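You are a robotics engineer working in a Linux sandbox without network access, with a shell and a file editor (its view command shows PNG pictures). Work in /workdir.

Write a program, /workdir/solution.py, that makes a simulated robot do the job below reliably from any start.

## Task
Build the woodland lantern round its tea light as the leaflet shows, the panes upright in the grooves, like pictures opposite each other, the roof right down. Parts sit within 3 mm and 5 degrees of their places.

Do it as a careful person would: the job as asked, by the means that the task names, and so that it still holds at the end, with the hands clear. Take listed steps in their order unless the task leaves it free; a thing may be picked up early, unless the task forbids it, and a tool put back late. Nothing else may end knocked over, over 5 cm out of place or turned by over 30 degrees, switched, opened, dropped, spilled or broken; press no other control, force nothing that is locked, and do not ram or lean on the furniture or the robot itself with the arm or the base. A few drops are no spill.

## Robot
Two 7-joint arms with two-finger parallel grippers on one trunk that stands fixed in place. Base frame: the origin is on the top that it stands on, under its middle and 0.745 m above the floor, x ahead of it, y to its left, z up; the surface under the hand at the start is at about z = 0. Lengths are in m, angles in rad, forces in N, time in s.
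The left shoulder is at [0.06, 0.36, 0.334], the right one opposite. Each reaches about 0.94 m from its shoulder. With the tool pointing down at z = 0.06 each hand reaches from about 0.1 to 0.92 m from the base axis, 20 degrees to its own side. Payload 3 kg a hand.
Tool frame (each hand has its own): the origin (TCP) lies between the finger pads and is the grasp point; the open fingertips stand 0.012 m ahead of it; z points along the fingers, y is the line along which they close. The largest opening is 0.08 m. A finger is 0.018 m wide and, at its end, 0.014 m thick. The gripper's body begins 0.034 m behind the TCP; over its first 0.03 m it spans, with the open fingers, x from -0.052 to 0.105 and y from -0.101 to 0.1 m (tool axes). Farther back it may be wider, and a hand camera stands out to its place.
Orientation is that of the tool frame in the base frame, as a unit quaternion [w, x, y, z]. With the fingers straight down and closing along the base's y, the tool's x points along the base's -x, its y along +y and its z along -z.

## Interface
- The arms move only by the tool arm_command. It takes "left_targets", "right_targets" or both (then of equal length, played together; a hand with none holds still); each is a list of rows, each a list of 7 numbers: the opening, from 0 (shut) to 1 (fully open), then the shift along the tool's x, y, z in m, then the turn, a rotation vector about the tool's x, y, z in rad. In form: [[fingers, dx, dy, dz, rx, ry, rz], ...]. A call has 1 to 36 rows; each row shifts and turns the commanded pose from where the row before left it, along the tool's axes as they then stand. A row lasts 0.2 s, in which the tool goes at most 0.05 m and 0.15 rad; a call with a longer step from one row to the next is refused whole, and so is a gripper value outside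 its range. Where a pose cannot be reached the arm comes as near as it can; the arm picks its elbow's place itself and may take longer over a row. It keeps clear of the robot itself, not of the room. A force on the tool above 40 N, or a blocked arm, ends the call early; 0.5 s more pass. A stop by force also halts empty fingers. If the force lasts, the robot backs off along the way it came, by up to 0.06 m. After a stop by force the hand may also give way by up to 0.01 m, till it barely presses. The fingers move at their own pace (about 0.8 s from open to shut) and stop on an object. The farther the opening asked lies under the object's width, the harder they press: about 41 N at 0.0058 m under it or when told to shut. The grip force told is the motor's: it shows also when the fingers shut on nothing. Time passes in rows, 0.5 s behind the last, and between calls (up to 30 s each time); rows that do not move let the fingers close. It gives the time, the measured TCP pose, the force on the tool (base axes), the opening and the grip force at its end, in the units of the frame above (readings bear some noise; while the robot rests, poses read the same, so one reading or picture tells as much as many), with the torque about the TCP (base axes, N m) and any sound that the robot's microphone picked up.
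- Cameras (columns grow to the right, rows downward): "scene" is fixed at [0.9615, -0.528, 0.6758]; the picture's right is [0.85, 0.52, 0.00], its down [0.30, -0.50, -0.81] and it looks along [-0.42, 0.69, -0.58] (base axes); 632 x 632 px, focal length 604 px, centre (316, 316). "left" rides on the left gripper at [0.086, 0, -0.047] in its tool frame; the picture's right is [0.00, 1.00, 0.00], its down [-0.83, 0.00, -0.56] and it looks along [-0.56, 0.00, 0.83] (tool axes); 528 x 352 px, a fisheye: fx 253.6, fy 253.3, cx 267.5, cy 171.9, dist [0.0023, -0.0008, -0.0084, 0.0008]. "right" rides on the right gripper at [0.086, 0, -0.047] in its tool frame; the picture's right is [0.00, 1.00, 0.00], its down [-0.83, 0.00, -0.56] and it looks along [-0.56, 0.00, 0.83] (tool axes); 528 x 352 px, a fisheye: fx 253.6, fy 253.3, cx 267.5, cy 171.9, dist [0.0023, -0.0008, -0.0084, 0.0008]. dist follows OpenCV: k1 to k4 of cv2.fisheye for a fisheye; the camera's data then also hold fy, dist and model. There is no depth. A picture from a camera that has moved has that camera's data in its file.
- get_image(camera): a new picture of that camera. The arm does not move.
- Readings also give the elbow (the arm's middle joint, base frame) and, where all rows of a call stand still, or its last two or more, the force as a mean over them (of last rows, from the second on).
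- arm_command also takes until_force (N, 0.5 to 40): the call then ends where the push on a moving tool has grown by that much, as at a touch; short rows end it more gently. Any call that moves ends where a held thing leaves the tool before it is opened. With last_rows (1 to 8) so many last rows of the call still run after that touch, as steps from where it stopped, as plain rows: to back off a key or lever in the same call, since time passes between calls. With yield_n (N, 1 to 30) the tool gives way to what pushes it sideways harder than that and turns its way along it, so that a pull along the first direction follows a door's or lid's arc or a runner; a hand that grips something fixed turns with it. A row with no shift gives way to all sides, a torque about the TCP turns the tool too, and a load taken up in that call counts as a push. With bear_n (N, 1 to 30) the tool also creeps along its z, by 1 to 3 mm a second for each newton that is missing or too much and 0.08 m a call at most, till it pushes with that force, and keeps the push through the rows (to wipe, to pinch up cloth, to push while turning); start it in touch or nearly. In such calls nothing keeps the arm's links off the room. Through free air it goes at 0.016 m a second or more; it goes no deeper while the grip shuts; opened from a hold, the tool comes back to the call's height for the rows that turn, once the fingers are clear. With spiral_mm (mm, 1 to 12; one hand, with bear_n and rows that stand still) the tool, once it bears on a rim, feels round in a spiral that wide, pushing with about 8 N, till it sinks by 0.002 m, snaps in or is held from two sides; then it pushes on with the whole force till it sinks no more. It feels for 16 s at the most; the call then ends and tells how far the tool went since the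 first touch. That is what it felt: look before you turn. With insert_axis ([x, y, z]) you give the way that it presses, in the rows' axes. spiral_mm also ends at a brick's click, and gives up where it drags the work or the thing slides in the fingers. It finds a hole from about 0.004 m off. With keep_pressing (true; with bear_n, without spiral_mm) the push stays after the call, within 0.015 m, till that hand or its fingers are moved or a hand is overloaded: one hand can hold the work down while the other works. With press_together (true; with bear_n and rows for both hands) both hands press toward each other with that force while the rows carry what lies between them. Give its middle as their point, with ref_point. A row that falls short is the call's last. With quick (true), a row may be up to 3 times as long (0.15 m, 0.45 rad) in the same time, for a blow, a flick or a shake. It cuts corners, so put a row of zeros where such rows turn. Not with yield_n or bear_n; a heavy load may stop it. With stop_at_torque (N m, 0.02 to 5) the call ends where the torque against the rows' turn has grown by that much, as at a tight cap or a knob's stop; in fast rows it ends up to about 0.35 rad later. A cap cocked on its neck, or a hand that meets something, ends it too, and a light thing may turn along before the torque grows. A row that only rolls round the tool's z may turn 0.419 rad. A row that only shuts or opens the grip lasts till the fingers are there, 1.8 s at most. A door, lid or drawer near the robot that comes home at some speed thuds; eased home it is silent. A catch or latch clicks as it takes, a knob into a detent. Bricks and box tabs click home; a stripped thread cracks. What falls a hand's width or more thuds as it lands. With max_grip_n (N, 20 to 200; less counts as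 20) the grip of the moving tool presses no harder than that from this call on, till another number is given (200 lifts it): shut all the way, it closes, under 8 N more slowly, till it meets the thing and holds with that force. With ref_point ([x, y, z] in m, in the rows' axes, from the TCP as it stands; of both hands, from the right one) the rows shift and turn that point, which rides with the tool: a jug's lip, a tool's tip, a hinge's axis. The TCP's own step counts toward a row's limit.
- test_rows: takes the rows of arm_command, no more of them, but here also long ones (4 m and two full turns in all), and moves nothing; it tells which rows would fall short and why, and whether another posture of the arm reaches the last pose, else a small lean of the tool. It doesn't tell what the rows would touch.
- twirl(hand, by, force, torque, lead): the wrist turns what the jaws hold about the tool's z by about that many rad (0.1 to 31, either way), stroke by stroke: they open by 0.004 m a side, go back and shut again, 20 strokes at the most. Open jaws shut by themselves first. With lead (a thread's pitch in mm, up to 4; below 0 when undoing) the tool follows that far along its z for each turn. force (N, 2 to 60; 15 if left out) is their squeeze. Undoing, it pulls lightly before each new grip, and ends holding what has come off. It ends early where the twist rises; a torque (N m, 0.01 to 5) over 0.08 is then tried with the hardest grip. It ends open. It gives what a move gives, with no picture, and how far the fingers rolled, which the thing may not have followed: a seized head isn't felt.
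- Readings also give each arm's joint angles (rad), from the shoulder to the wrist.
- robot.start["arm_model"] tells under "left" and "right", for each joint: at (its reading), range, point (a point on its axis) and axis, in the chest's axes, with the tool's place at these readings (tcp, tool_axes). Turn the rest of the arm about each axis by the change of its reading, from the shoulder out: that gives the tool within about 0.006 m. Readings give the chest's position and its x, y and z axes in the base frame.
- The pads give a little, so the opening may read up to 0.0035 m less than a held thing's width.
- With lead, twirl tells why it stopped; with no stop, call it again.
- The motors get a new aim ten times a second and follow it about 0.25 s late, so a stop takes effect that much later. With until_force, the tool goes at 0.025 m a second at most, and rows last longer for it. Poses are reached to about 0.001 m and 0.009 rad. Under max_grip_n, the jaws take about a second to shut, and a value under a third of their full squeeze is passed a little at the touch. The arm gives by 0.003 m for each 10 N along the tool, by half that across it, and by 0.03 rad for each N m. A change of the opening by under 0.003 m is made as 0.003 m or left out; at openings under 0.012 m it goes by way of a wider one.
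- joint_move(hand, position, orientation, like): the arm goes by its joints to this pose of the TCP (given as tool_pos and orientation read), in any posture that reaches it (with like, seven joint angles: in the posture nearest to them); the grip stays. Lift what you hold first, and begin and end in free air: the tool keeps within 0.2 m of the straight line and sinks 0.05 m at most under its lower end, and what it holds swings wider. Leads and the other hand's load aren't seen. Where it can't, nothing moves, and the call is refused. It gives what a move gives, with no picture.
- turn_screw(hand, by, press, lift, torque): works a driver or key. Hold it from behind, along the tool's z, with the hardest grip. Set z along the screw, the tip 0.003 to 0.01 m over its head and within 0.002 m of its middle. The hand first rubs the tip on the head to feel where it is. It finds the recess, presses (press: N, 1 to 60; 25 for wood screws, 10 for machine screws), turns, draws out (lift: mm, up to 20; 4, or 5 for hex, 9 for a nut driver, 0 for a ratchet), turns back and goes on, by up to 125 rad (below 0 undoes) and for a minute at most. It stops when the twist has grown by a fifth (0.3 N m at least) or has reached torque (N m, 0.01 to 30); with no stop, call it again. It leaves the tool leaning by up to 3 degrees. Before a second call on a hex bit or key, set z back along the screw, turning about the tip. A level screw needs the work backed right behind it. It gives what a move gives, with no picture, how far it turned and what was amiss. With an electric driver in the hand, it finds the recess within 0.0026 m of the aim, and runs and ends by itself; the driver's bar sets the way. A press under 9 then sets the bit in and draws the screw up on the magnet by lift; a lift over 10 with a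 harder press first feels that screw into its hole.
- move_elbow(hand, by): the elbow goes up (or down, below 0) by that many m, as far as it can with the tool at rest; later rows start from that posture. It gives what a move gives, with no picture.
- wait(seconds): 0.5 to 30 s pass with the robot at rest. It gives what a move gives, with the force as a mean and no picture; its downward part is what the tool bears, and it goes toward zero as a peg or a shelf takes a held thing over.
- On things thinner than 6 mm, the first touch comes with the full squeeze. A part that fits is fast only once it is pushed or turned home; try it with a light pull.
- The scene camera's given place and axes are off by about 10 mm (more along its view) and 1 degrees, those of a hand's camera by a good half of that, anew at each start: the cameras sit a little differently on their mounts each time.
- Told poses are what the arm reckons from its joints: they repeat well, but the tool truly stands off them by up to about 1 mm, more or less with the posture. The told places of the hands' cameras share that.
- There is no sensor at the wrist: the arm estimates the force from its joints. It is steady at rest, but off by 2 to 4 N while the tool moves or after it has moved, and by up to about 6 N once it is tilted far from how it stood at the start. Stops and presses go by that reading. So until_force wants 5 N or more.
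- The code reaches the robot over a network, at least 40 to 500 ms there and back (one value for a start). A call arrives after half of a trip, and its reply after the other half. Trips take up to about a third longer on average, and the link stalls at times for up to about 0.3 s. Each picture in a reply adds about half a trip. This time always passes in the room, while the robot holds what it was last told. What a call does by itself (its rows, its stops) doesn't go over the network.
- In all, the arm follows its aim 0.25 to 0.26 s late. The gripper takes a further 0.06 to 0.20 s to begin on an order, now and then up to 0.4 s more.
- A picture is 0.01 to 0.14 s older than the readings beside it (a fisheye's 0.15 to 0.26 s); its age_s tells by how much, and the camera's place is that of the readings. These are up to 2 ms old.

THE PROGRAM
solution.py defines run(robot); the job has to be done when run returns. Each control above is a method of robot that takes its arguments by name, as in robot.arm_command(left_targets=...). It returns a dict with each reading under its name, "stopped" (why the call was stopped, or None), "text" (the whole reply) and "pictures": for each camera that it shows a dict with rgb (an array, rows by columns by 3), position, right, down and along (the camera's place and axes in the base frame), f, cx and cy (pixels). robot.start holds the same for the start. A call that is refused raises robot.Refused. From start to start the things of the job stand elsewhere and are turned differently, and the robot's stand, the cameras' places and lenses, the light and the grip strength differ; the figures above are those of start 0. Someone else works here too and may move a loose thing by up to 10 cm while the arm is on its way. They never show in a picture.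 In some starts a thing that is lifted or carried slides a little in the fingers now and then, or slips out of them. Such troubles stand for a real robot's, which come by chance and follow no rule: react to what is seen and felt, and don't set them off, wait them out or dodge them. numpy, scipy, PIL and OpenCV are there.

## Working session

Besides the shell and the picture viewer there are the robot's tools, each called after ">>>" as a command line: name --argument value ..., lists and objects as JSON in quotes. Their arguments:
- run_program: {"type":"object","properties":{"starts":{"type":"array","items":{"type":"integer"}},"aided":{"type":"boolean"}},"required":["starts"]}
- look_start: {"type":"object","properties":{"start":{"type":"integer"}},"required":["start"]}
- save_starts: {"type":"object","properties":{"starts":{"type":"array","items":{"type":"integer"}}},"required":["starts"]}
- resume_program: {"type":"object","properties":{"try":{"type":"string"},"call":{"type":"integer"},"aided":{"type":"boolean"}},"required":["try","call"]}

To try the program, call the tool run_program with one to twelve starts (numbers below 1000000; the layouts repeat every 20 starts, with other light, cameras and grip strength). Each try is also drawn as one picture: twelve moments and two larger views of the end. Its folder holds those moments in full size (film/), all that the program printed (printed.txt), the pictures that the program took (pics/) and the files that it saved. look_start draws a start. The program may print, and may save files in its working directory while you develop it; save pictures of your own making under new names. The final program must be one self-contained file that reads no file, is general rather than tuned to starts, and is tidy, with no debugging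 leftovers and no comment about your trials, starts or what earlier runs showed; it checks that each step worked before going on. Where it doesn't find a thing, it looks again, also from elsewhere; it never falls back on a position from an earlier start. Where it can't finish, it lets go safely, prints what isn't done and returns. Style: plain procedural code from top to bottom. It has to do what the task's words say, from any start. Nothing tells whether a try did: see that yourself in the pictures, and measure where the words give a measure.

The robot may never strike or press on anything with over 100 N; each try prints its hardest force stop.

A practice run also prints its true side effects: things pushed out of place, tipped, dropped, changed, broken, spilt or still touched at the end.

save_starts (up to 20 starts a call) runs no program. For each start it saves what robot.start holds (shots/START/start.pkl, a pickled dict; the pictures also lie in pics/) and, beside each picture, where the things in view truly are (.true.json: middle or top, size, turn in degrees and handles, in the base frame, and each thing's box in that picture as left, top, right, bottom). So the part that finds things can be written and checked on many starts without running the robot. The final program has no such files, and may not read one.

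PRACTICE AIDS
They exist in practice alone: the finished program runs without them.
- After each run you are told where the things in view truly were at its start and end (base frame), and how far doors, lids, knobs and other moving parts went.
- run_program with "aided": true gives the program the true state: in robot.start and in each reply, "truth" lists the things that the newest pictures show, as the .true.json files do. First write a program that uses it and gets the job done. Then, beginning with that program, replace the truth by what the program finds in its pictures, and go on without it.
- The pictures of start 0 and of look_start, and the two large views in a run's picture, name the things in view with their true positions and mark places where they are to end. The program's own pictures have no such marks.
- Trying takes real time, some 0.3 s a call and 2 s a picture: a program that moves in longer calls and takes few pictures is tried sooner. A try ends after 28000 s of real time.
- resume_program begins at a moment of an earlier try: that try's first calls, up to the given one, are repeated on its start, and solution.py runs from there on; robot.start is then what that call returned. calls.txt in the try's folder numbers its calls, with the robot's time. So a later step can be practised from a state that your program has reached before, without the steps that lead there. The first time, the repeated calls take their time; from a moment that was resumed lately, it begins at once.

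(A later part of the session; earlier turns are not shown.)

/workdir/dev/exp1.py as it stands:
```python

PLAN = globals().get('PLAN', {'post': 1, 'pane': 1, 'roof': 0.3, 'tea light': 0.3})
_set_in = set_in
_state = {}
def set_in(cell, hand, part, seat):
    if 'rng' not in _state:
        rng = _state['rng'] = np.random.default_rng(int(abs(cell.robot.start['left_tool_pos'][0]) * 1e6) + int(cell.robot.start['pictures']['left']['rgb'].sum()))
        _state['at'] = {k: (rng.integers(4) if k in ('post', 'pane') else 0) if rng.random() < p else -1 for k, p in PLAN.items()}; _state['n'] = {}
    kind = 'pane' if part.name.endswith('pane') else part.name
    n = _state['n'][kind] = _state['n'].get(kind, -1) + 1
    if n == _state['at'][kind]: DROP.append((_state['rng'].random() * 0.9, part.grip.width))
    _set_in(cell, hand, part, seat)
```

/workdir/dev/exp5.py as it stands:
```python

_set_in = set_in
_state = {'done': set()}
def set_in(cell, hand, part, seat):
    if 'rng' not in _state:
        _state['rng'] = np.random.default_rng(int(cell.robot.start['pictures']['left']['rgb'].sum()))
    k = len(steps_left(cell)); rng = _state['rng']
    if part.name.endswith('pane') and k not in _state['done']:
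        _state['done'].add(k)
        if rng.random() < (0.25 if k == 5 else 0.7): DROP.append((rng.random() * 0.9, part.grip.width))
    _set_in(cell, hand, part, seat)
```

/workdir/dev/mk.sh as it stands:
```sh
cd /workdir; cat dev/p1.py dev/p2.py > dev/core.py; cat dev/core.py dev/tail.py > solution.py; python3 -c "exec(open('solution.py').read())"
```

```bash
cd /workdir && sed -n 451,900p dev/p2.py
```

```text
    cell.tried.pop()
    part.source = hand.aim
    move(cell, hand, [backed(hand.aim, 0.02)], pace=0.01)
    check_hold(hand, part)


def let_go(cell, hand, width, length):
    move(cell, hand, [hand.aim], min(0.08, width + 0.014))
    move_freely(cell, hand, [backed(hand.aim, length)], pace=0.02)


def between_pads(part):
    """The held part's pose with only the slide and swivel that the flat pads allow."""
    x, _, z, _, swivel, _ = offset(np.eye(4), part.T @ part.grip.T)
    return shift(x, 0, z) @ turn(y=swivel) @ inv(part.grip.T)


def follow_slide(cell, views, part, loose):
    """Tries whether the pictures fit clearly better if the part has slid or swivelled between the fingers."""
    swivels = [turn(y=angle) @ inv(part.grip.T) for angle in np.arange(-0.6, 0.61, 0.025)]
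    slides = [shift(x, 0, z) for x in np.arange(-0.012, 0.013, 0.002) for z in np.arange(-0.012, 0.034, 0.002)]
    poses = (np.array(slides)[:, None] @ np.array(swivels)).reshape(-1, 4, 4)
    fit(views, [part], cell.parts, [(part, between_pads(part), loose)], (5, 4, 3, 2))
    tracked, before = part.T, matches(views, part, cell.parts)
    part.T = inv(part.on.T) @ best_poses(views, SHAPES[part.name], part.on.T @ poses)[0]
    fit(views, [part], cell.parts, [(part, between_pads(part), loose)], (4, 3, 2))
    after = matches(views, part, cell.parts)
    gain = after.sum() - (~after).sum() - before.sum() + (~before).sum()
    if norm(offset(tracked, part.T) * (1, 1, 1, 0.03, 0.03, 0.03)) > 0.001:
        note("  slide?", gain, f"{before.sum()}/{len(before)} {after.sum()}/{len(after)}", offset(tracked, part.T) * 1e3)
    if gain < 20 or after.mean() < 0.55:
        part.T = tracked


def open_place(cell, hand, part):
    """The tool's pose for setting its load down at the front of the board, with most room round the hand."""
    body, around = loaded_bulk(part.grip.opening, part), surroundings(cell, part, -1)
    centred = shift(*-middle(part)) @ hand.T
    centred = raised(centred, -apply(centred, body.points)[:, 2].min())
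    tools = [shift(*cell.middle + (0.13, hand.side * y, 0)) @ turn(z=k * np.pi / 4) @ centred
             for y in (0, 0.1, 0.2, 0.3) for k in range(8)]
    return max(tools, key=lambda tool: min(*(gap(body, tool @ side, around) for side in SIDES[::2]), 0.04) / 0.01
               - awkwardness(hand, tool))


def hand_over(cell, giver, part):
    """Passes a part that had fallen to the other hand, which takes it by its top."""
    part.source = open_place(cell, giver, part)
    if room_for_two(part, part.grip) < 0.003:
        raise Trouble("it has to be set down in the open and gripped anew")
    taker, way = partner(cell, giver), GRIPS[part.name][0]
    giving, taking = hand_bulk(part.grip.opening), hand_bulk(way.opening)
    spot = cell.foot.T[:3, 3] + (0.12, 0, 0.19)
    across = unit(part.grip.T[:3, 2] - way.T[:3, 2])
    facing = turn(*Rotation.align_vectors([(0, -giver.side, 0)], [across])[0].as_rotvec())
    options = []
    for roll in np.arange(24) * np.pi / 12:
        tool = shift(*spot) @ turn(y=roll) @ facing @ shift(*-SHAPES[part.name].middle) @ inv(part.T)
        for T in ways_round(part, part.T):
            room = gap(taking, T @ way.T, giving)
            merit = min(room, 0.012) / 0.001 - awkwardness(giver, tool) - awkwardness(taker, tool @ T @ way.T)
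            options.append((merit, tool, T))
    _, tool, T = max(options, key=lambda option: option[0])
    part.T, part.grip = T, altered(part.grip, T=inv(T) @ part.T @ part.grip.T)
    note("  pass", gap(taking, part.T @ way.T, giving), bearing(giver, tool)[3:], bearing(taker, tool @ part.T @ way.T)[3:])
    rest(cell, taker)
    travel(cell, giver, tool)
    travel(cell, taker, backed(world(part) @ way.T, 0.13), way.opening)
    move_freely(cell, taker, [backed(world(part) @ way.T, 0.07)])
    check_hold(giver, part)
    views = [look(cell, giver), look(cell, taker)]
    follow_slide(cell, views, part, FALLEN)
    note("  seen", [round(support([v], part, cell.parts), 2) for v in views], gap(taking, part.T @ way.T, giving), draw=(views, [part], cell.parts))
    if gap(taking, part.T @ way.T, giving) < 0.002:
        raise Trouble("there is no room for the other hand on it")
    move_freely(cell, taker, [backed(world(part) @ way.T, 0.05)])
    take(cell, taker, part, way)
    let_go(cell, giver, giver.width, 0.06)
    rest(cell, giver)
    part.source = tool_pose((*spot[:2], BOARD + way.T[2, 3]))
    return taker


def put_back(cell, hand, part):
    """Sets a held part down where it came from."""
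    slide = (part.T @ part.grip.T)[2, 3]
    travel(cell, hand, raised(part.source, 0.02 + slide))
    lower(cell, hand, 0.023, 8)


def overlap(points, pieces):
    """The area, in square millimetres, that the shadow of some points shares with the shadows of the pieces."""
    own, *others = (cv2.convexHull(np.float32(each)[:, :2] * 1000) for each in [points] + pieces)
    return sum(cv2.intersectConvexConvex(own, other)[0] for other in others)


def ways_out(cell, part):
    """Points on a lying part and straight ways to draw it by them to more room on the board, the best first.

    The part trails behind the point, so only a lane of its width has to be free.
    """
    half, centre = SHAPES[part.name].corners.max(axis=0) * (1, 1, 0.5), middle(part)
    pieces, solids = obstacles(cell, part), surroundings(cell, part, -1).solids
    lane = np.array(rings([(0.8 * half[0], 0)], 8))

    def roominess(point):
        return min(distance((*point[:2], 0.11), solids), 0.12) + min(distance((*point[:2], 0.015), solids), 0.06) / 2

    options = []
    for x, z in np.ndindex(3, 3):
        lever = part.T[:3, :3] @ (np.maximum(half - 0.018, 0) * (x - 1, 0, z - 1))
        start = centre + lever
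        for k, length in product(range(16), (0.03, 0.06, 0.1, 0.15, 0.2)):
            way = length * turn(z=k * np.pi / 8)[:3, 0] + (0, 0, BOARD + half[1] - start[2])
            gain = roominess(start + way - norm(lever) * unit(lever + way)) - roominess(centre) - 0.1 * length
            on_board = (abs(start + way - cell.middle - (0.035, 0, 0))[:2] < (0.14, 0.34)).all()
            if gain > 0 and on_board and way[:2] @ lever[:2] >= 0:
                if overlap(start + np.r_[lane, lane + way], pieces) < overlap(start + lane, pieces) + 20:
                    options.append((gain, tuple(start + (0, 0, half[1])), way))
    return [option[1:] for option in sorted(options, key=lambda option: -option[0])]


def touching_poses(hand, point):
    """The poses in which the edge of the shut fingertips rests on a point, those that suit the hand first."""
    tools = [tool_pose(point, k * np.pi / 8, pitch) @ shift(0.009 * np.sign(pitch), 0, -FINGERTIP)
             for k in range(16) for pitch in (-0.2, 0, 0.25, 0.5)]
    return sorted(tools, key=lambda tool: awkwardness(hand, tool))


def plan_drag(cell, hand, part):
    """A pose in which the fingertips touch a lying part and a way along which the hand can draw it, or None."""
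    corners = apply(part.T, SHAPES[part.name].corners)
    if corners[:, 2].max() > 0.07:
        return None
    cell = altered(cell, holders=[piece for piece in cell.holders if not overlap(corners, [piece])])    # it slides off those
    around, tools = surroundings(cell, part, -0.02), {}

    def passes(tool, way):
        return all(gap(hand_bulk(0), shift(*way * share) @ tool, around) > 0.004 for share in np.linspace(1, 0, 7))

    for touch, way in ways_out(cell, part):
        if touch not in tools:
            tools[touch] = [tool for tool in touching_poses(hand, touch) if passes(tool, np.array([0, 0, 0.03]))]
        for tool in tools[touch]:
            if passes(tool, way):
                return tool, way
    return None


def drag(cell, hand, part, tool, way):
    """Sets the fingertips on a part and draws it slowly along, for as long as they stay on it."""
    travel(cell, hand, raised(tool, 0.03), 0)
    move(cell, hand, [raised(tool, 0.012)])
    lower(cell, hand, 0.025, 6)
    move(cell, hand, 8 * [hand.aim], bear_n=6)
    legs = round(norm(way) / 0.025)
    for _ in range(legs):
        stopped = move(cell, hand, [shift(*way / legs) @ hand.aim], pace=0.003, bear_n=6)
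        note("  dragged", way * 1e3, _, legs, stopped, hand.force, apply(hand.T, hand_bulk(0).points)[:, 2].min() * 1e3)
        if stopped or apply(hand.T, hand_bulk(0).points)[:, 2].min() < BOARD + SHAPES[part.name].corners[:, 1].max():
            break
    hand.aim = hand.T


def hand_for(cell, point):
    return cell.left if point[1] > cell.foot.T[1, 3] else cell.right


def movable(cell, part):
    """Upright parts that may be moved for a fallen part's sake, each with the tool's pose for setting it down.

    A built post can go back to where it came from, and a toadstool pane into the stand that a fir pane has left.
    """
    built = [other for other in cell.parts if other.name == part.name and other.on is cell.foot]
    if part.name == "post":
        return [(post, post.source) for post in built]
    panes = [pane for pane in cell.parts if pane.name == "toadstool pane" and pane.on is None and pane.loose is STANDING]
    return [(pane, fir.source) for pane in panes for fir in built
            if all(norm((other.T - fir.source)[:2, 3]) > 0.02 for other in panes)]


def in_the_way(cell, hand, part):
    """The nearest movable part and its new place, if the hand could get at the fallen part without those."""
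    moves, solids = movable(cell, part), bulk(placed(part.T, part.name)).solids
    bare = altered(cell, parts=[other for other in cell.parts if all(other is not each for each, _ in moves)])
    if moves and (choose_grip(bare, hand, part) or plan_drag(bare, hand, part)):
        return min(moves, key=lambda each: distance(apply(world(each[0]), (0, 0, 0.03)), solids))
    return None


def move_aside(cell, part, place):
    hand = hand_for(cell, place[:3, 3])
    cell.current, part.T, part.on, part.loose = part, world(part), None, STANDING
    way = choose_grip(cell, hand, part)
    note("  aside", part.name, place[:3, 3] * 1e3)
    if way:
        pick(cell, hand, part, way)
        part.source = place     # it is set down there when the hands are cleared


def make_room(cell, hand, part):
    """Draws a fallen part into the open, or else moves what is in the way; tells whether it could."""
    plan = plan_drag(cell, hand, part)
    obstacle = None if plan else in_the_way(cell, hand, part)
    if not plan and not obstacle:
        return False
    rest(cell, cell.left)
    rest(cell, cell.right)
    if plan:
        drag(cell, hand, part, *plan)
    else:
        move_aside(cell, *obstacle)
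    return True


# ---------------------------------------------------------------- building


# top: height of the face to press on; straddle: the jaws' opening for that;
# lead: how far above its seat it meets the lantern; slack: how near its line it has to be there
PANE = Record(top=0.082, straddle=0, lead=0.086, slack=0.0006)
FITTING = {"tea light": Record(top=0.019, straddle=0.018, lead=0.007, slack=0.0008),
           "post": Record(top=0.1, straddle=0, lead=0.014, slack=0.0006),
           "roof": Record(top=0.054, straddle=0, lead=0.007, slack=0.001),
           "fir pane": PANE, "toadstool pane": PANE}

# the leaflet's steps, with each part's seat in the foot's frame
STEPS = ([("tea light", shift(z=0.013))]
         + [("post", shift(x, y, 0.006)) for x in (-0.04, 0.04) for y in (-0.04, 0.04)]
         + [("fir pane", shift(x, 0, 0.02) @ turn(z=QUARTER)) for x in (-0.04, 0.04)]
         + [("toadstool pane", shift(0, y, 0.02)) for y in (-0.04, 0.04)]
         + [("roof", shift(z=0.099))])


def gauge(cell, hand, part):
    """Measures the foot, its posts and the part with both cameras, in the working arm's reckoning."""
    foot, watcher = cell.foot, partner(cell, hand)
    own, side = views = [look(cell, hand), look(cell, watcher)]
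    posts = [post for post in cell.parts if post.name == "post" and post.on is foot and post is not part]
    free = [(foot, level(foot.T), spread(3, 3, 0.7, 2, 2, 20)), (side, side.told, spread(1.5, 1.5, 1.5, 3, 3, 3))]
    free += [(post, post.seat, spread(0.4, 0.4, 0.2, 3, 3, 20)) for post in posts]
    fit(views, [foot] + posts, cell.parts, free, (5, 4, 3))
    if support(views, foot, cell.parts) < 0.5:
        note("  foot lost", draw=(views, [foot, part] + posts, cell.parts))
        raise Trouble("the foot is not where it was")
    if part.on is hand:
        follow_slide(cell, views, part, HELD)
        free.append((part, between_pads(part), HELD))
    else:
        free.append((part, part.seat, spread(0.4, 0.4, 0.4, 8, 8, 15)))
    fit(views, [foot, part] + posts, cell.parts, free, (2, 1.5, 1.5))
    shares = [support([view], p, cell.parts) for p in (foot, part) for view in views]
    note("  gauge", np.round(shares, 2), "seat", offset(foot.T @ part.seat, world(part)) * 1e3,
         *(["hand", offset(inv(part.grip.T), part.T) * 1e3] if part.on is hand else []),
         draw=(views, [foot, part] + posts, cell.parts))
    return np.mean([support([view], part, cell.parts) for view in views])


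def gauge_held(cell, hand, part):
    check_hold(hand, part)
    if gauge(cell, hand, part) < 0.45:
        raise Trouble("it is not seen in the hand")


def mouth(cell, part):
    """Where the part has to be when it meets the lantern; panes and roof go by the posts' tops."""
    T = raised(level(cell.foot.T) @ part.seat, FITTING[part.name].lead + cell.foot.T[2, 3] - BOARD)
    tops = [apply(inv(T) @ world(post), (0, 0, 0.1)) for post in cell.parts
            if post.name == "post" and post.on is cell.foot and part.seat[2, 3] > 0.015]
    tops = np.array([top[:2] for top in tops if norm(top[:2]) < 0.07])
    if len(tops):
        square = np.round(tops / 0.04) * 0.04
        twist = (square[:, 0] * tops[:, 1] - square[:, 1] * tops[:, 0]).sum() / (square ** 2).sum()
        T = T @ shift(*tops.mean(axis=0)) @ turn(z=twist)
    return T


def entry(cell, part):
    """How far the part's lower corners are off their line, and how far the last of them is in."""
    corners = SHAPES[part.name].corners
    corners = corners[corners[:, 2] == 0]
    errors = apply(inv(mouth(cell, part)) @ world(part), corners) - corners
    sideways = abs(errors.mean(axis=0))[:2] if part.name == "tea light" else abs(errors[:, :2]).max(axis=0)
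    if part.name.endswith("pane"):
        sideways[0] /= 2        # its cut corners guide it along its width
    return sideways.max(), -errors[:, 2].max()


def line_up(cell, hand, part):
    """Brings the part just over its mouth, looking and correcting till it is on its line.

    The arm sticks in tiny moves, so each correction comes down anew from above.
    """
    for attempt in range(5):
        goal = raised(mouth(cell, part), 0.004) @ inv(part.T)
        if attempt:
            goal = goal @ inv(hand.T) @ hand.aim
        move(cell, hand, [raised(goal, 0.008), raised(goal, 0.008), goal], until_force=8)
        gauge_held(cell, hand, part)
        note("  line", np.array(entry(cell, part)) * 1e3)
        if entry(cell, part)[0] < FITTING[part.name].slack:
            return


def height_over_seat(cell, part):
    return offset(cell.foot.T @ part.seat, world(part))[2]


def enter(cell, hand, part):
    """Tries the first few millimetres, and tells whether the part really went in."""
    lower(cell, hand, height_over_seat(cell, part) - FITTING[part.name].lead + 0.007, 8)
    gauge_held(cell, hand, part)
    sideways, depth = entry(cell, part)
    note("  enter", sideways * 1e3, depth * 1e3)
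    return depth > 0.003 and sideways < 0.003


def set_in(cell, hand, part, seat):
    """Lowers the held part into its seat; if it catches on the way, it is drawn out and lined up anew."""
    part.seat = min(ways_round(part, seat), key=lambda T: awkwardness(hand, cell.foot.T @ T @ part.grip.T))
    travel(cell, hand, raised(mouth(cell, part), 0.028) @ inv(part.T))
    for force in (8, 8, 8, 12, 16, 20):
        gauge_held(cell, hand, part)
        line_up(cell, hand, part)
        if enter(cell, hand, part):
            lower(cell, hand, height_over_seat(cell, part) + 0.002, force)
            if height_over_seat(cell, part) < 0.003:
                break
        out = FITTING[part.name].lead + 0.012 - height_over_seat(cell, part)
        move(cell, hand, [raised(hand.aim, out)], pace=0.006)
    else:
        raise Trouble("it does not go in")
    part.T, part.on = part.seat, cell.foot
    let_go(cell, hand, part.grip.width, 0.04)


def press_home(cell, hand, part):
    """Presses on the part with the fingertips; where they come to rest shows whether it is right down."""
    how = FITTING[part.name]
    touch = cell.foot.T @ part.seat @ shift(z=how.top + FINGERTIP) @ turn(y=np.pi)
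    move(cell, hand, [hand.aim], how.straddle)
    move(cell, hand, [raised(touch, 0.022)])
    for force in (7, 14, 20):
        met = lower(cell, hand, hand.aim[2, 3] - touch[2, 3] + 0.007, force) or hand.force[2] > 6
        proud = hand.T[2, 3] - touch[2, 3]
        if proud < 0.0015:
            break
    note("  press", met and True, round(proud * 1e3, 1))
    move_freely(cell, hand, [raised(touch, 0.04)], pace=0.02)
    if not met or not -0.003 < proud < 0.002:
        raise Trouble("it is not right down")


def check_seated(cell, hand, part):
    """Looks at the part from across the lantern."""
    aside = -1.25 * part.seat[:3, 3] if part.name.endswith("pane") else part.seat[:3, 3]
    goal = hand.aim.copy()
    goal[:2, 3] = apply(cell.foot.T, aside)[:2]
    travel(cell, hand, raised(goal, 0.01), 0.06)
    if gauge(cell, hand, part) < 0.35:
        raise Trouble("it is not seen in its place")


def fetch(cell, name):
    """Picks up a part of this name, a fallen one first or else the nearest; tells which hand holds it in the end."""
    def place(part):
        return middle(part)[:2] - cell.foot.T[:2, 3]

    spare = [part for part in cell.parts if part.name == name and part.on is None]
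    for part in sorted(spare, key=lambda part: (part.loose is STANDING, norm(place(part)))):
        hand = hand_for(cell, middle(part))
        note(name, hand.name)
        cell.current, other, way = part, partner(cell, hand), choose_grip(cell, hand, part)
        if way:
            apart = part.loose is STANDING and abs(place(part)[1]) > 0.1
            stand_by(cell, other, watching_pose(cell, other) if apart else resting_pose(cell, other))
            pick(cell, hand, part, way)
            return hand if way is GRIPS[name][0] else hand_over(cell, hand, part)
        if make_room(cell, hand, part):
            break
    raise Trouble("there is no room to grip it" if spare else "it was not found")


def build_in(cell, name, seat):
    cell.current = None
    hand = fetch(cell, name)
    part, watcher = load(cell, hand), partner(cell, hand)
    stand_by(cell, watcher, watching_pose(cell, watcher))
    set_in(cell, hand, part, seat)
    press_home(cell, hand, part)
    check_seated(cell, hand, part)


def clear_hands(cell):
    """Sets down what is still held, opens both hands and draws them back; the part in work counts as lost."""
    for hand in sorted((cell.left, cell.right), key=lambda hand: load(cell, hand) is not None):
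        part = load(cell, hand)
        if part and hand.width > part.grip.width - 0.0025:
            with suppress(Trouble):
                put_back(cell, hand, part)
        forget(cell, part)
        with suppress(Trouble):     # the other arm may still be in the way
            let_go(cell, hand, hand.width, 0.03)
            stand_by(cell, hand, resting_pose(cell, hand))
    rest(cell, cell.left)
    rest(cell, cell.right)
    forget(cell, cell.current)


def steps_left(cell):
    filled = [part.seat[:3, 3] for part in cell.parts if part.on is cell.foot]
    return [(name, seat) for name, seat in STEPS if all(norm(seat[:3, 3] - place) > 0.001 for place in filled)]


def build(cell):
    """Works through the leaflet; after a setback it looks round again, each time from somewhere else."""
    for nudge in 4 * [(0, 0, 0), (0, 0, 0), (0.1, -0.04, 0.01), (0, -0.12, 0.04)]:
        try:
            if cell.calibrated:
                clear_hands(cell)
                survey(cell, nudge)
            else:
                first_survey(cell)
            while steps_left(cell):
                build_in(cell, *steps_left(cell)[0])
            for hand in (cell.left, cell.right):
                stand_by(cell, hand, resting_pose(cell, hand))
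            return
        except Trouble as trouble:
            note("TROUBLE", trouble)
            setback = trouble
    raise setback


def run(robot):
    left, right = (Record(name=name, side=side, on=None, opening=0.08, gain=np.ones(3), mount=Record(T=MOUNT, on=None),
                          posture=list(robot.start[name + "_joint angles"]))
                   for name, side in (("left", 1), ("right", -1)))
    cell = Record(robot=robot, left=left, right=right, middle=np.array([0.5, 0, BOARD]),
                  foot=None, parts=[], holders=[], tried=[], current=None, calibrated=False)
    read(cell, robot.start)
    left.aim, right.aim = left.T, right.T
    try:
        build(cell)
        note("done")
    except (Trouble, robot.Refused) as trouble:
        print(f"Stopped: {trouble}. Not built in: {', '.join(name for name, _ in steps_left(cell)) or 'nothing'}.")
        if cell.calibrated:
            with suppress(Trouble, robot.Refused):
                clear_hands(cell)
```

```bash
cd /workdir && sh dev/mk.sh && cat dev/exp1.py >> solution.py && cat dev/exp5.py | head -3; cat dev/sm.sh; cat dev/tr.py; ls runs | tail -12
```

```text
_set_in = set_in
_state = {'done': set()}
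for d in /workdir/runs/$1_*; do r=$(basename $d); echo "== $r $(tail -1 $d/log.txt | cut -c1-100)"; python3 /workdir/dev/tr.py $r 0 9999 'TROUBLE|fallen|choose [1-9]|choose 0 -|dragged|  pass|lost|refound' | grep -v '^$' | sed 's/TROUBLE /!/; s/fallen //g; s/there is no room to grip it/noroom/; s/injected drop/inj/; s/stopped in row.*held thing.*/SLIP/; s/it has to be set down.*/SETDOWN/; s/ | /|/g; s/\.[0-9]\([] ]\)/\1/g' | tr '\n' ' ' | cut -c1-${2:-900}; echo; done
import sys,re
run=sys.argv[1]; lo=int(sys.argv[2]) if len(sys.argv)>2 else 0; hi=int(sys.argv[3]) if len(sys.argv)>3 else 9999
pat=sys.argv[4] if len(sys.argv)>4 else 'TROUBLE|fallen|choose [1-9]|choose 0 -|dragged|  pass|  seen|off aim|lost|  feel'
line=''
for l in open(f'/workdir/runs/{run}/log.txt'):
    m=re.match(r'\s*(\d+) ',l)
    if m and lo<=int(m.group(1))<=hi and re.search(pat,l):
        l=re.sub(r'np.float64','',re.sub(r'\s+',' ',l.strip())); l=re.sub(r'(\.\d{4})\d+',r'\1',l); l=l.replace('toadstool pane','toad').replace('fir pane','fir')
        if 'dragged' in l: l=l[:l.index(']')+8]
        if 'choose' in l: l=l[:l.index('[')]
        if re.match(r'\d+ pass',l): l=l[:l.index('[')]
        print(l[:100],end='\n' if 'TROUBLE' in l else ' | ')
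print()
023_start81
023_start82
023_start83
023_start84
024_start85
024_start86
024_start87
024_start88
024_start89
024_start90
024_start91
024_start92
```

>>> run_program --starts '[86,87,88,89,91]' --aided true

```text
start 86: the program ran to its end; ended at 824 s after 439 calls; force stops 1, the hardest at 40 N; side effects: none; picture: runs/025_start86/film.png
truly, at the start (base frame, m): electric tea light middle [0.68, 0.186, 0.028], turned 48.0 degrees; grooved post middle [0.46, 0.246, 0.059], turned 90.0 degrees; grooved post middle [0.46, 0.292, 0.059], turned 90.0 degrees; grooved post middle [0.46, 0.338, 0.059], turned 90.0 degrees; grooved post middle [0.46, 0.384, 0.059], turned 90.0 degrees; fir pane middle [0.465, -0.065, 0.05], turned 90.0 degrees; toadstool pane middle [0.465, -0.17, 0.05], turned 90.0 degrees; toadstool pane middle [0.56, -0.065, 0.05], turned 90.0 degrees; fir pane middle [0.56, -0.17, 0.05], turned 90.0 degrees; lantern roof middle [0.573, 0.351, 0.036], turned -30.0 degrees; lantern foot middle [0.54, 0.1, 0.019], turned 90.0 degrees; lantern kit board middle [0.575, 0.1, 0.012], turned 90.0 degrees; lantern leaflet middle [0.279, 0.064, 0.133], turned 92.0 degrees
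truly, at the end (base frame, m): grooved post middle [0.5, 0.06, 0.065], turned 179.0 degrees; grooved post middle [0.501, 0.14, 0.065], turned 179.0 degrees; grooved post middle [0.58, 0.058, 0.065], turned 179.0 degrees; grooved post middle [0.581, 0.139, 0.065], turned -1.0 degrees; fir pane middle [0.5, 0.101, 0.07], turned 89.0 degrees; toadstool pane middle [0.541, 0.14, 0.07], turned -1.0 degrees; toadstool pane middle [0.539, 0.06, 0.07], turned -1.0 degrees; fir pane middle [0.58, 0.099, 0.07], turned 89.0 degrees; lantern roof middle [0.54, 0.099, 0.135], turned -1.0 degrees; lantern leaflet middle [0.279, 0.064, 0.133], turned 92.0 degrees; lantern foot middle [0.541, 0.099, 0.019], turned 89.0 degrees; lantern kit board middle [0.575, 0.1, 0.012], turned 90.0 degrees
436   gauge [1. 1. 0.69 0.58] seat [-0.4 -0.2 -0.3 -0.8 1. -3.1]
438 done
 calls 438 cpu 129

start 87: the program ran to its end; ended at 741 s after 409 calls; force stops 0; side effects: none; picture: runs/025_start87/film.png
truly, at the start (base frame, m): electric tea light middle [0.651, 0.213, 0.028], turned -156.0 degrees; grooved post middle [0.41, 0.196, 0.059], turned 90.0 degrees; grooved post middle [0.41, 0.242, 0.059], turned 90.0 degrees; grooved post middle [0.41, 0.288, 0.059], turned 90.0 degrees; grooved post middle [0.41, 0.334, 0.059], turned 90.0 degrees; fir pane middle [0.415, -0.115, 0.05], turned 90.0 degrees; toadstool pane middle [0.415, -0.22, 0.05], turned 90.0 degrees; toadstool pane middle [0.51, -0.115, 0.05], turned 90.0 degrees; fir pane middle [0.51, -0.22, 0.05], turned 90.0 degrees; lantern roof middle [0.513, 0.277, 0.036], turned 16.0 degrees; lantern foot middle [0.49, 0.05, 0.019], turned 90.0 degrees; lantern kit board middle [0.525, 0.05, 0.012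], turned 90.0 degrees; lantern leaflet middle [0.244, 0.038, 0.133], turned 93.0 degrees
truly, at the end (base frame, m): grooved post middle [0.448, 0.009, 0.065], turned -180.0 degrees; grooved post middle [0.448, 0.089, 0.065], turned -180.0 degrees; grooved post middle [0.528, 0.01, 0.065], turned -180.0 degrees; grooved post middle [0.528, 0.089, 0.065], turned 90.0 degrees; fir pane middle [0.448, 0.049, 0.07], turned 91.0 degrees; toadstool pane middle [0.488, 0.089, 0.07], turned 0.0 degrees; toadstool pane middle [0.488, 0.01, 0.07], turned 0.0 degrees; fir pane middle [0.528, 0.049, 0.07], turned -90.0 degrees; lantern roof middle [0.488, 0.05, 0.135], turned 90.0 degrees; lantern foot middle [0.488, 0.049, 0.019], turned 90.0 degrees; lantern kit board middle [0.524, 0.05, 0.012], turned 90.0 degrees; lantern leaflet middle [0.244, 0.038, 0.133], turned 93.0 degrees
406   gauge [1. 1. 0.78 0.45] seat [0.2 0.2 -0.2 -1.6 2.4 -2. ]
408 done
 calls 408 cpu 120

start 88: the program ran to its end; ended at 989 s after 484 calls; force stops 0; side effects: none; picture: runs/025_start88/film.png
truly, at the start (base frame, m): electric tea light middle [0.714, 0.175, 0.028], turned -58.0 degrees; grooved post middle [0.46, 0.146, 0.059], turned 90.0 degrees; grooved post middle [0.46, 0.192, 0.059], turned 90.0 degrees; grooved post middle [0.46, 0.238, 0.059], turned 90.0 degrees; grooved post middle [0.46, 0.284, 0.059], turned 90.0 degrees; fir pane middle [0.465, -0.165, 0.05], turned 90.0 degrees; toadstool pane middle [0.465, -0.27, 0.05], turned 90.0 degrees; toadstool pane middle [0.56, -0.165, 0.05], turned 90.0 degrees; fir pane middle [0.56, -0.27, 0.05], turned 90.0 degrees; lantern roof middle [0.602, 0.308, 0.036], turned -142.0 degrees; lantern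 foot middle [0.54, 0.0, 0.019], turned 90.0 degrees; lantern kit board middle [0.575, 0.0, 0.012], turned 90.0 degrees; lantern leaflet middle [0.284, -0.025, 0.133], turned 86.0 degrees
truly, at the end (base frame, m): grooved post middle [0.501, 0.04, 0.065], turned -1.0 degrees; grooved post middle [0.5, -0.039, 0.065], turned 179.0 degrees; grooved post middle [0.58, -0.041, 0.065], turned 179.0 degrees; grooved post middle [0.581, 0.039, 0.065], turned 89.0 degrees; fir pane middle [0.5, 0.0, 0.07], turned 89.0 degrees; toadstool pane middle [0.54, -0.04, 0.07], turned -1.0 degrees; fir pane middle [0.58, -0.001, 0.07], turned 89.0 degrees; lantern roof middle [0.54, -0.001, 0.135], turned -91.0 degrees; lantern leaflet middle [0.284, -0.025, 0.133], turned 86.0 degrees; lantern foot middle [0.541, 0.0, 0.019], turned 89.0 degrees; lantern kit board middle [0.575, 0.0, 0.012], turned 90.0 degrees
481   gauge [0.97 0.97 0.76 0.53] seat [-0.1 -0. -0.2 -1.5 2.1 -1.9]
483 done
 calls 483 cpu 148

start 89: the program ran to its end; ended at 596 s after 409 calls; force stops 0; side effects: none; picture: runs/025_start89/film.png
truly, at the start (base frame, m): electric tea light middle [0.717, 0.107, 0.028], turned 168.0 degrees; grooved post middle [0.46, 0.146, 0.059], turned 90.0 degrees; grooved post middle [0.46, 0.192, 0.059], turned 90.0 degrees; grooved post middle [0.46, 0.238, 0.059], turned 90.0 degrees; grooved post middle [0.46, 0.284, 0.059], turned 90.0 degrees; fir pane middle [0.465, -0.165, 0.05], turned 90.0 degrees; toadstool pane middle [0.465, -0.27, 0.05], turned 90.0 degrees; toadstool pane middle [0.56, -0.165, 0.05], turned 90.0 degrees; fir pane middle [0.56, -0.27, 0.05], turned 90.0 degrees; lantern roof middle [0.606, 0.261, 0.036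], turned -59.0 degrees; lantern leaflet middle [0.292, -0.1, 0.133], turned 90.0 degrees; lantern foot middle [0.54, 0.0, 0.019], turned 90.0 degrees; lantern kit board middle [0.575, 0.0, 0.012], turned 90.0 degrees
truly, at the end (base frame, m): grooved post middle [0.502, -0.04, 0.065], turned 179.0 degrees; grooved post middle [0.503, 0.039, 0.065], turned 179.0 degrees; grooved post middle [0.582, -0.041, 0.065], turned 179.0 degrees; grooved post middle [0.583, 0.039, 0.065], turned 89.0 degrees; fir pane middle [0.502, -0.001, 0.07], turned 89.0 degrees; toadstool pane middle [0.542, -0.041, 0.07], turned -1.0 degrees; fir pane middle [0.583, -0.002, 0.07], turned 90.0 degrees; lantern roof middle [0.543, -0.001, 0.135], turned 0.0 degrees; lantern leaflet middle [0.292, -0.1, 0.133], turned 90.0 degrees; lantern foot middle [0.543, -0.001, 0.019], turned 89.0 degrees; lantern kit board middle [0.575, 0.0, 0.012], turned 90.0 degrees
406   gauge [1. 1. 0.77 0.52] seat [0.2 0. -0.1 -3.8 1.4 -4.8]
408 done
 calls 408 cpu 99

start 91: the program ran to its end; ended at 776 s after 434 calls; force stops 0; side effects: none; picture: runs/025_start91/film.png
truly, at the start (base frame, m): electric tea light middle [0.62, 0.121, 0.028], turned 134.0 degrees; grooved post middle [0.46, 0.146, 0.059], turned 90.0 degrees; grooved post middle [0.46, 0.192, 0.059], turned 90.0 degrees; grooved post middle [0.46, 0.238, 0.059], turned 90.0 degrees; grooved post middle [0.46, 0.284, 0.059], turned 90.0 degrees; fir pane middle [0.465, -0.165, 0.05], turned 90.0 degrees; toadstool pane middle [0.465, -0.27, 0.05], turned 90.0 degrees; toadstool pane middle [0.56, -0.165, 0.05], turned 90.0 degrees; fir pane middle [0.56, -0.27, 0.05], turned 90.0 degrees; lantern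 roof middle [0.596, 0.268, 0.036], turned 131.0 degrees; lantern foot middle [0.54, 0.0, 0.019], turned 90.0 degrees; lantern kit board middle [0.575, 0.0, 0.012], turned 90.0 degrees
truly, at the end (base frame, m): grooved post middle [0.499, -0.04, 0.065], turned 179.0 degrees; grooved post middle [0.5, 0.04, 0.065], turned 180.0 degrees; grooved post middle [0.579, -0.041, 0.065], turned 180.0 degrees; grooved post middle [0.58, 0.039, 0.065], turned 90.0 degrees; fir pane middle [0.499, 0.0, 0.07], turned 90.0 degrees; toadstool pane middle [0.54, 0.04, 0.07], turned 0.0 degrees; toadstool pane middle [0.539, -0.041, 0.07], turned 0.0 degrees; fir pane middle [0.579, -0.001, 0.07], turned 89.0 degrees; lantern roof middle [0.54, 0.0, 0.135], turned 0.0 degrees; lantern foot middle [0.539, 0.0, 0.019], turned 90.0 degrees; lantern leaflet middle [0.28, -0.007, 0.133], turned 86.0 degrees; lantern kit board middle [0.575, 0.0, 0.012], turned 90.0 degrees
430   gauge [0.75 0.97 0.73 0.41] seat [-0.1 0.2 -0.4 1.8 1.5 -2.1]
432 done
 calls 432 cpu 120
```

```bash
cd /workdir; sh dev/sm.sh 025 1500; grep -h "aside" runs/025_*/log.txt
```

```text
== 025_start86 438 done
157 !inj 187 post 0 [578 118 38] tilt 90|196 dragged [0. 100. -21] 0 4 No|197 dragged [0. 100. -21] 1 4 No|198 dragged [0. 100. -21] 2 4 st|198 !noroom 228 post 0 [585 160 36] tilt 67|228 choose 4 12 |235 pass 0.0120 |304 !inj 334 fir 0.59 [563 -170 50. ] tilt 6| 

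== 025_start87 408 done
70 !inj 100 post 0 [409 197 60] tilt 0|249 !inj 279 fir 0.89 [459 -297 10. ] tilt 89|279 choose 60 1 |286 pass 0.0065 | 

== 025_start88 483 done
66 !inj 96 post 0.62 [432 28 14] tilt 90|133 dragged [0. 60. 2] 0 2 No|134 dragged [0. 60. 2] 1 2 No|134 !noroom 164 post 0.59 [438 43 20] tilt 92|173 dragged [0. 30. -3] 0 1 No|173 !noroom 203 post 0.72 [434 45. 18] tilt 90|203 choose 7 4 |210 pass 0.0290 |368 !inj 

== 025_start89 408 done
158 !inj 322 !inj 352 toad 0.91 [542 25 122] tilt 53| 

== 025_start91 432 done
116 !inj 286 !inj 316 toad 0.79 [542 14 121] tilt 46|349 !inj 379 roof 0.82 [641. 103 34] tilt 139|379 choose 10 14 |386 pass 0.0201 | 
```

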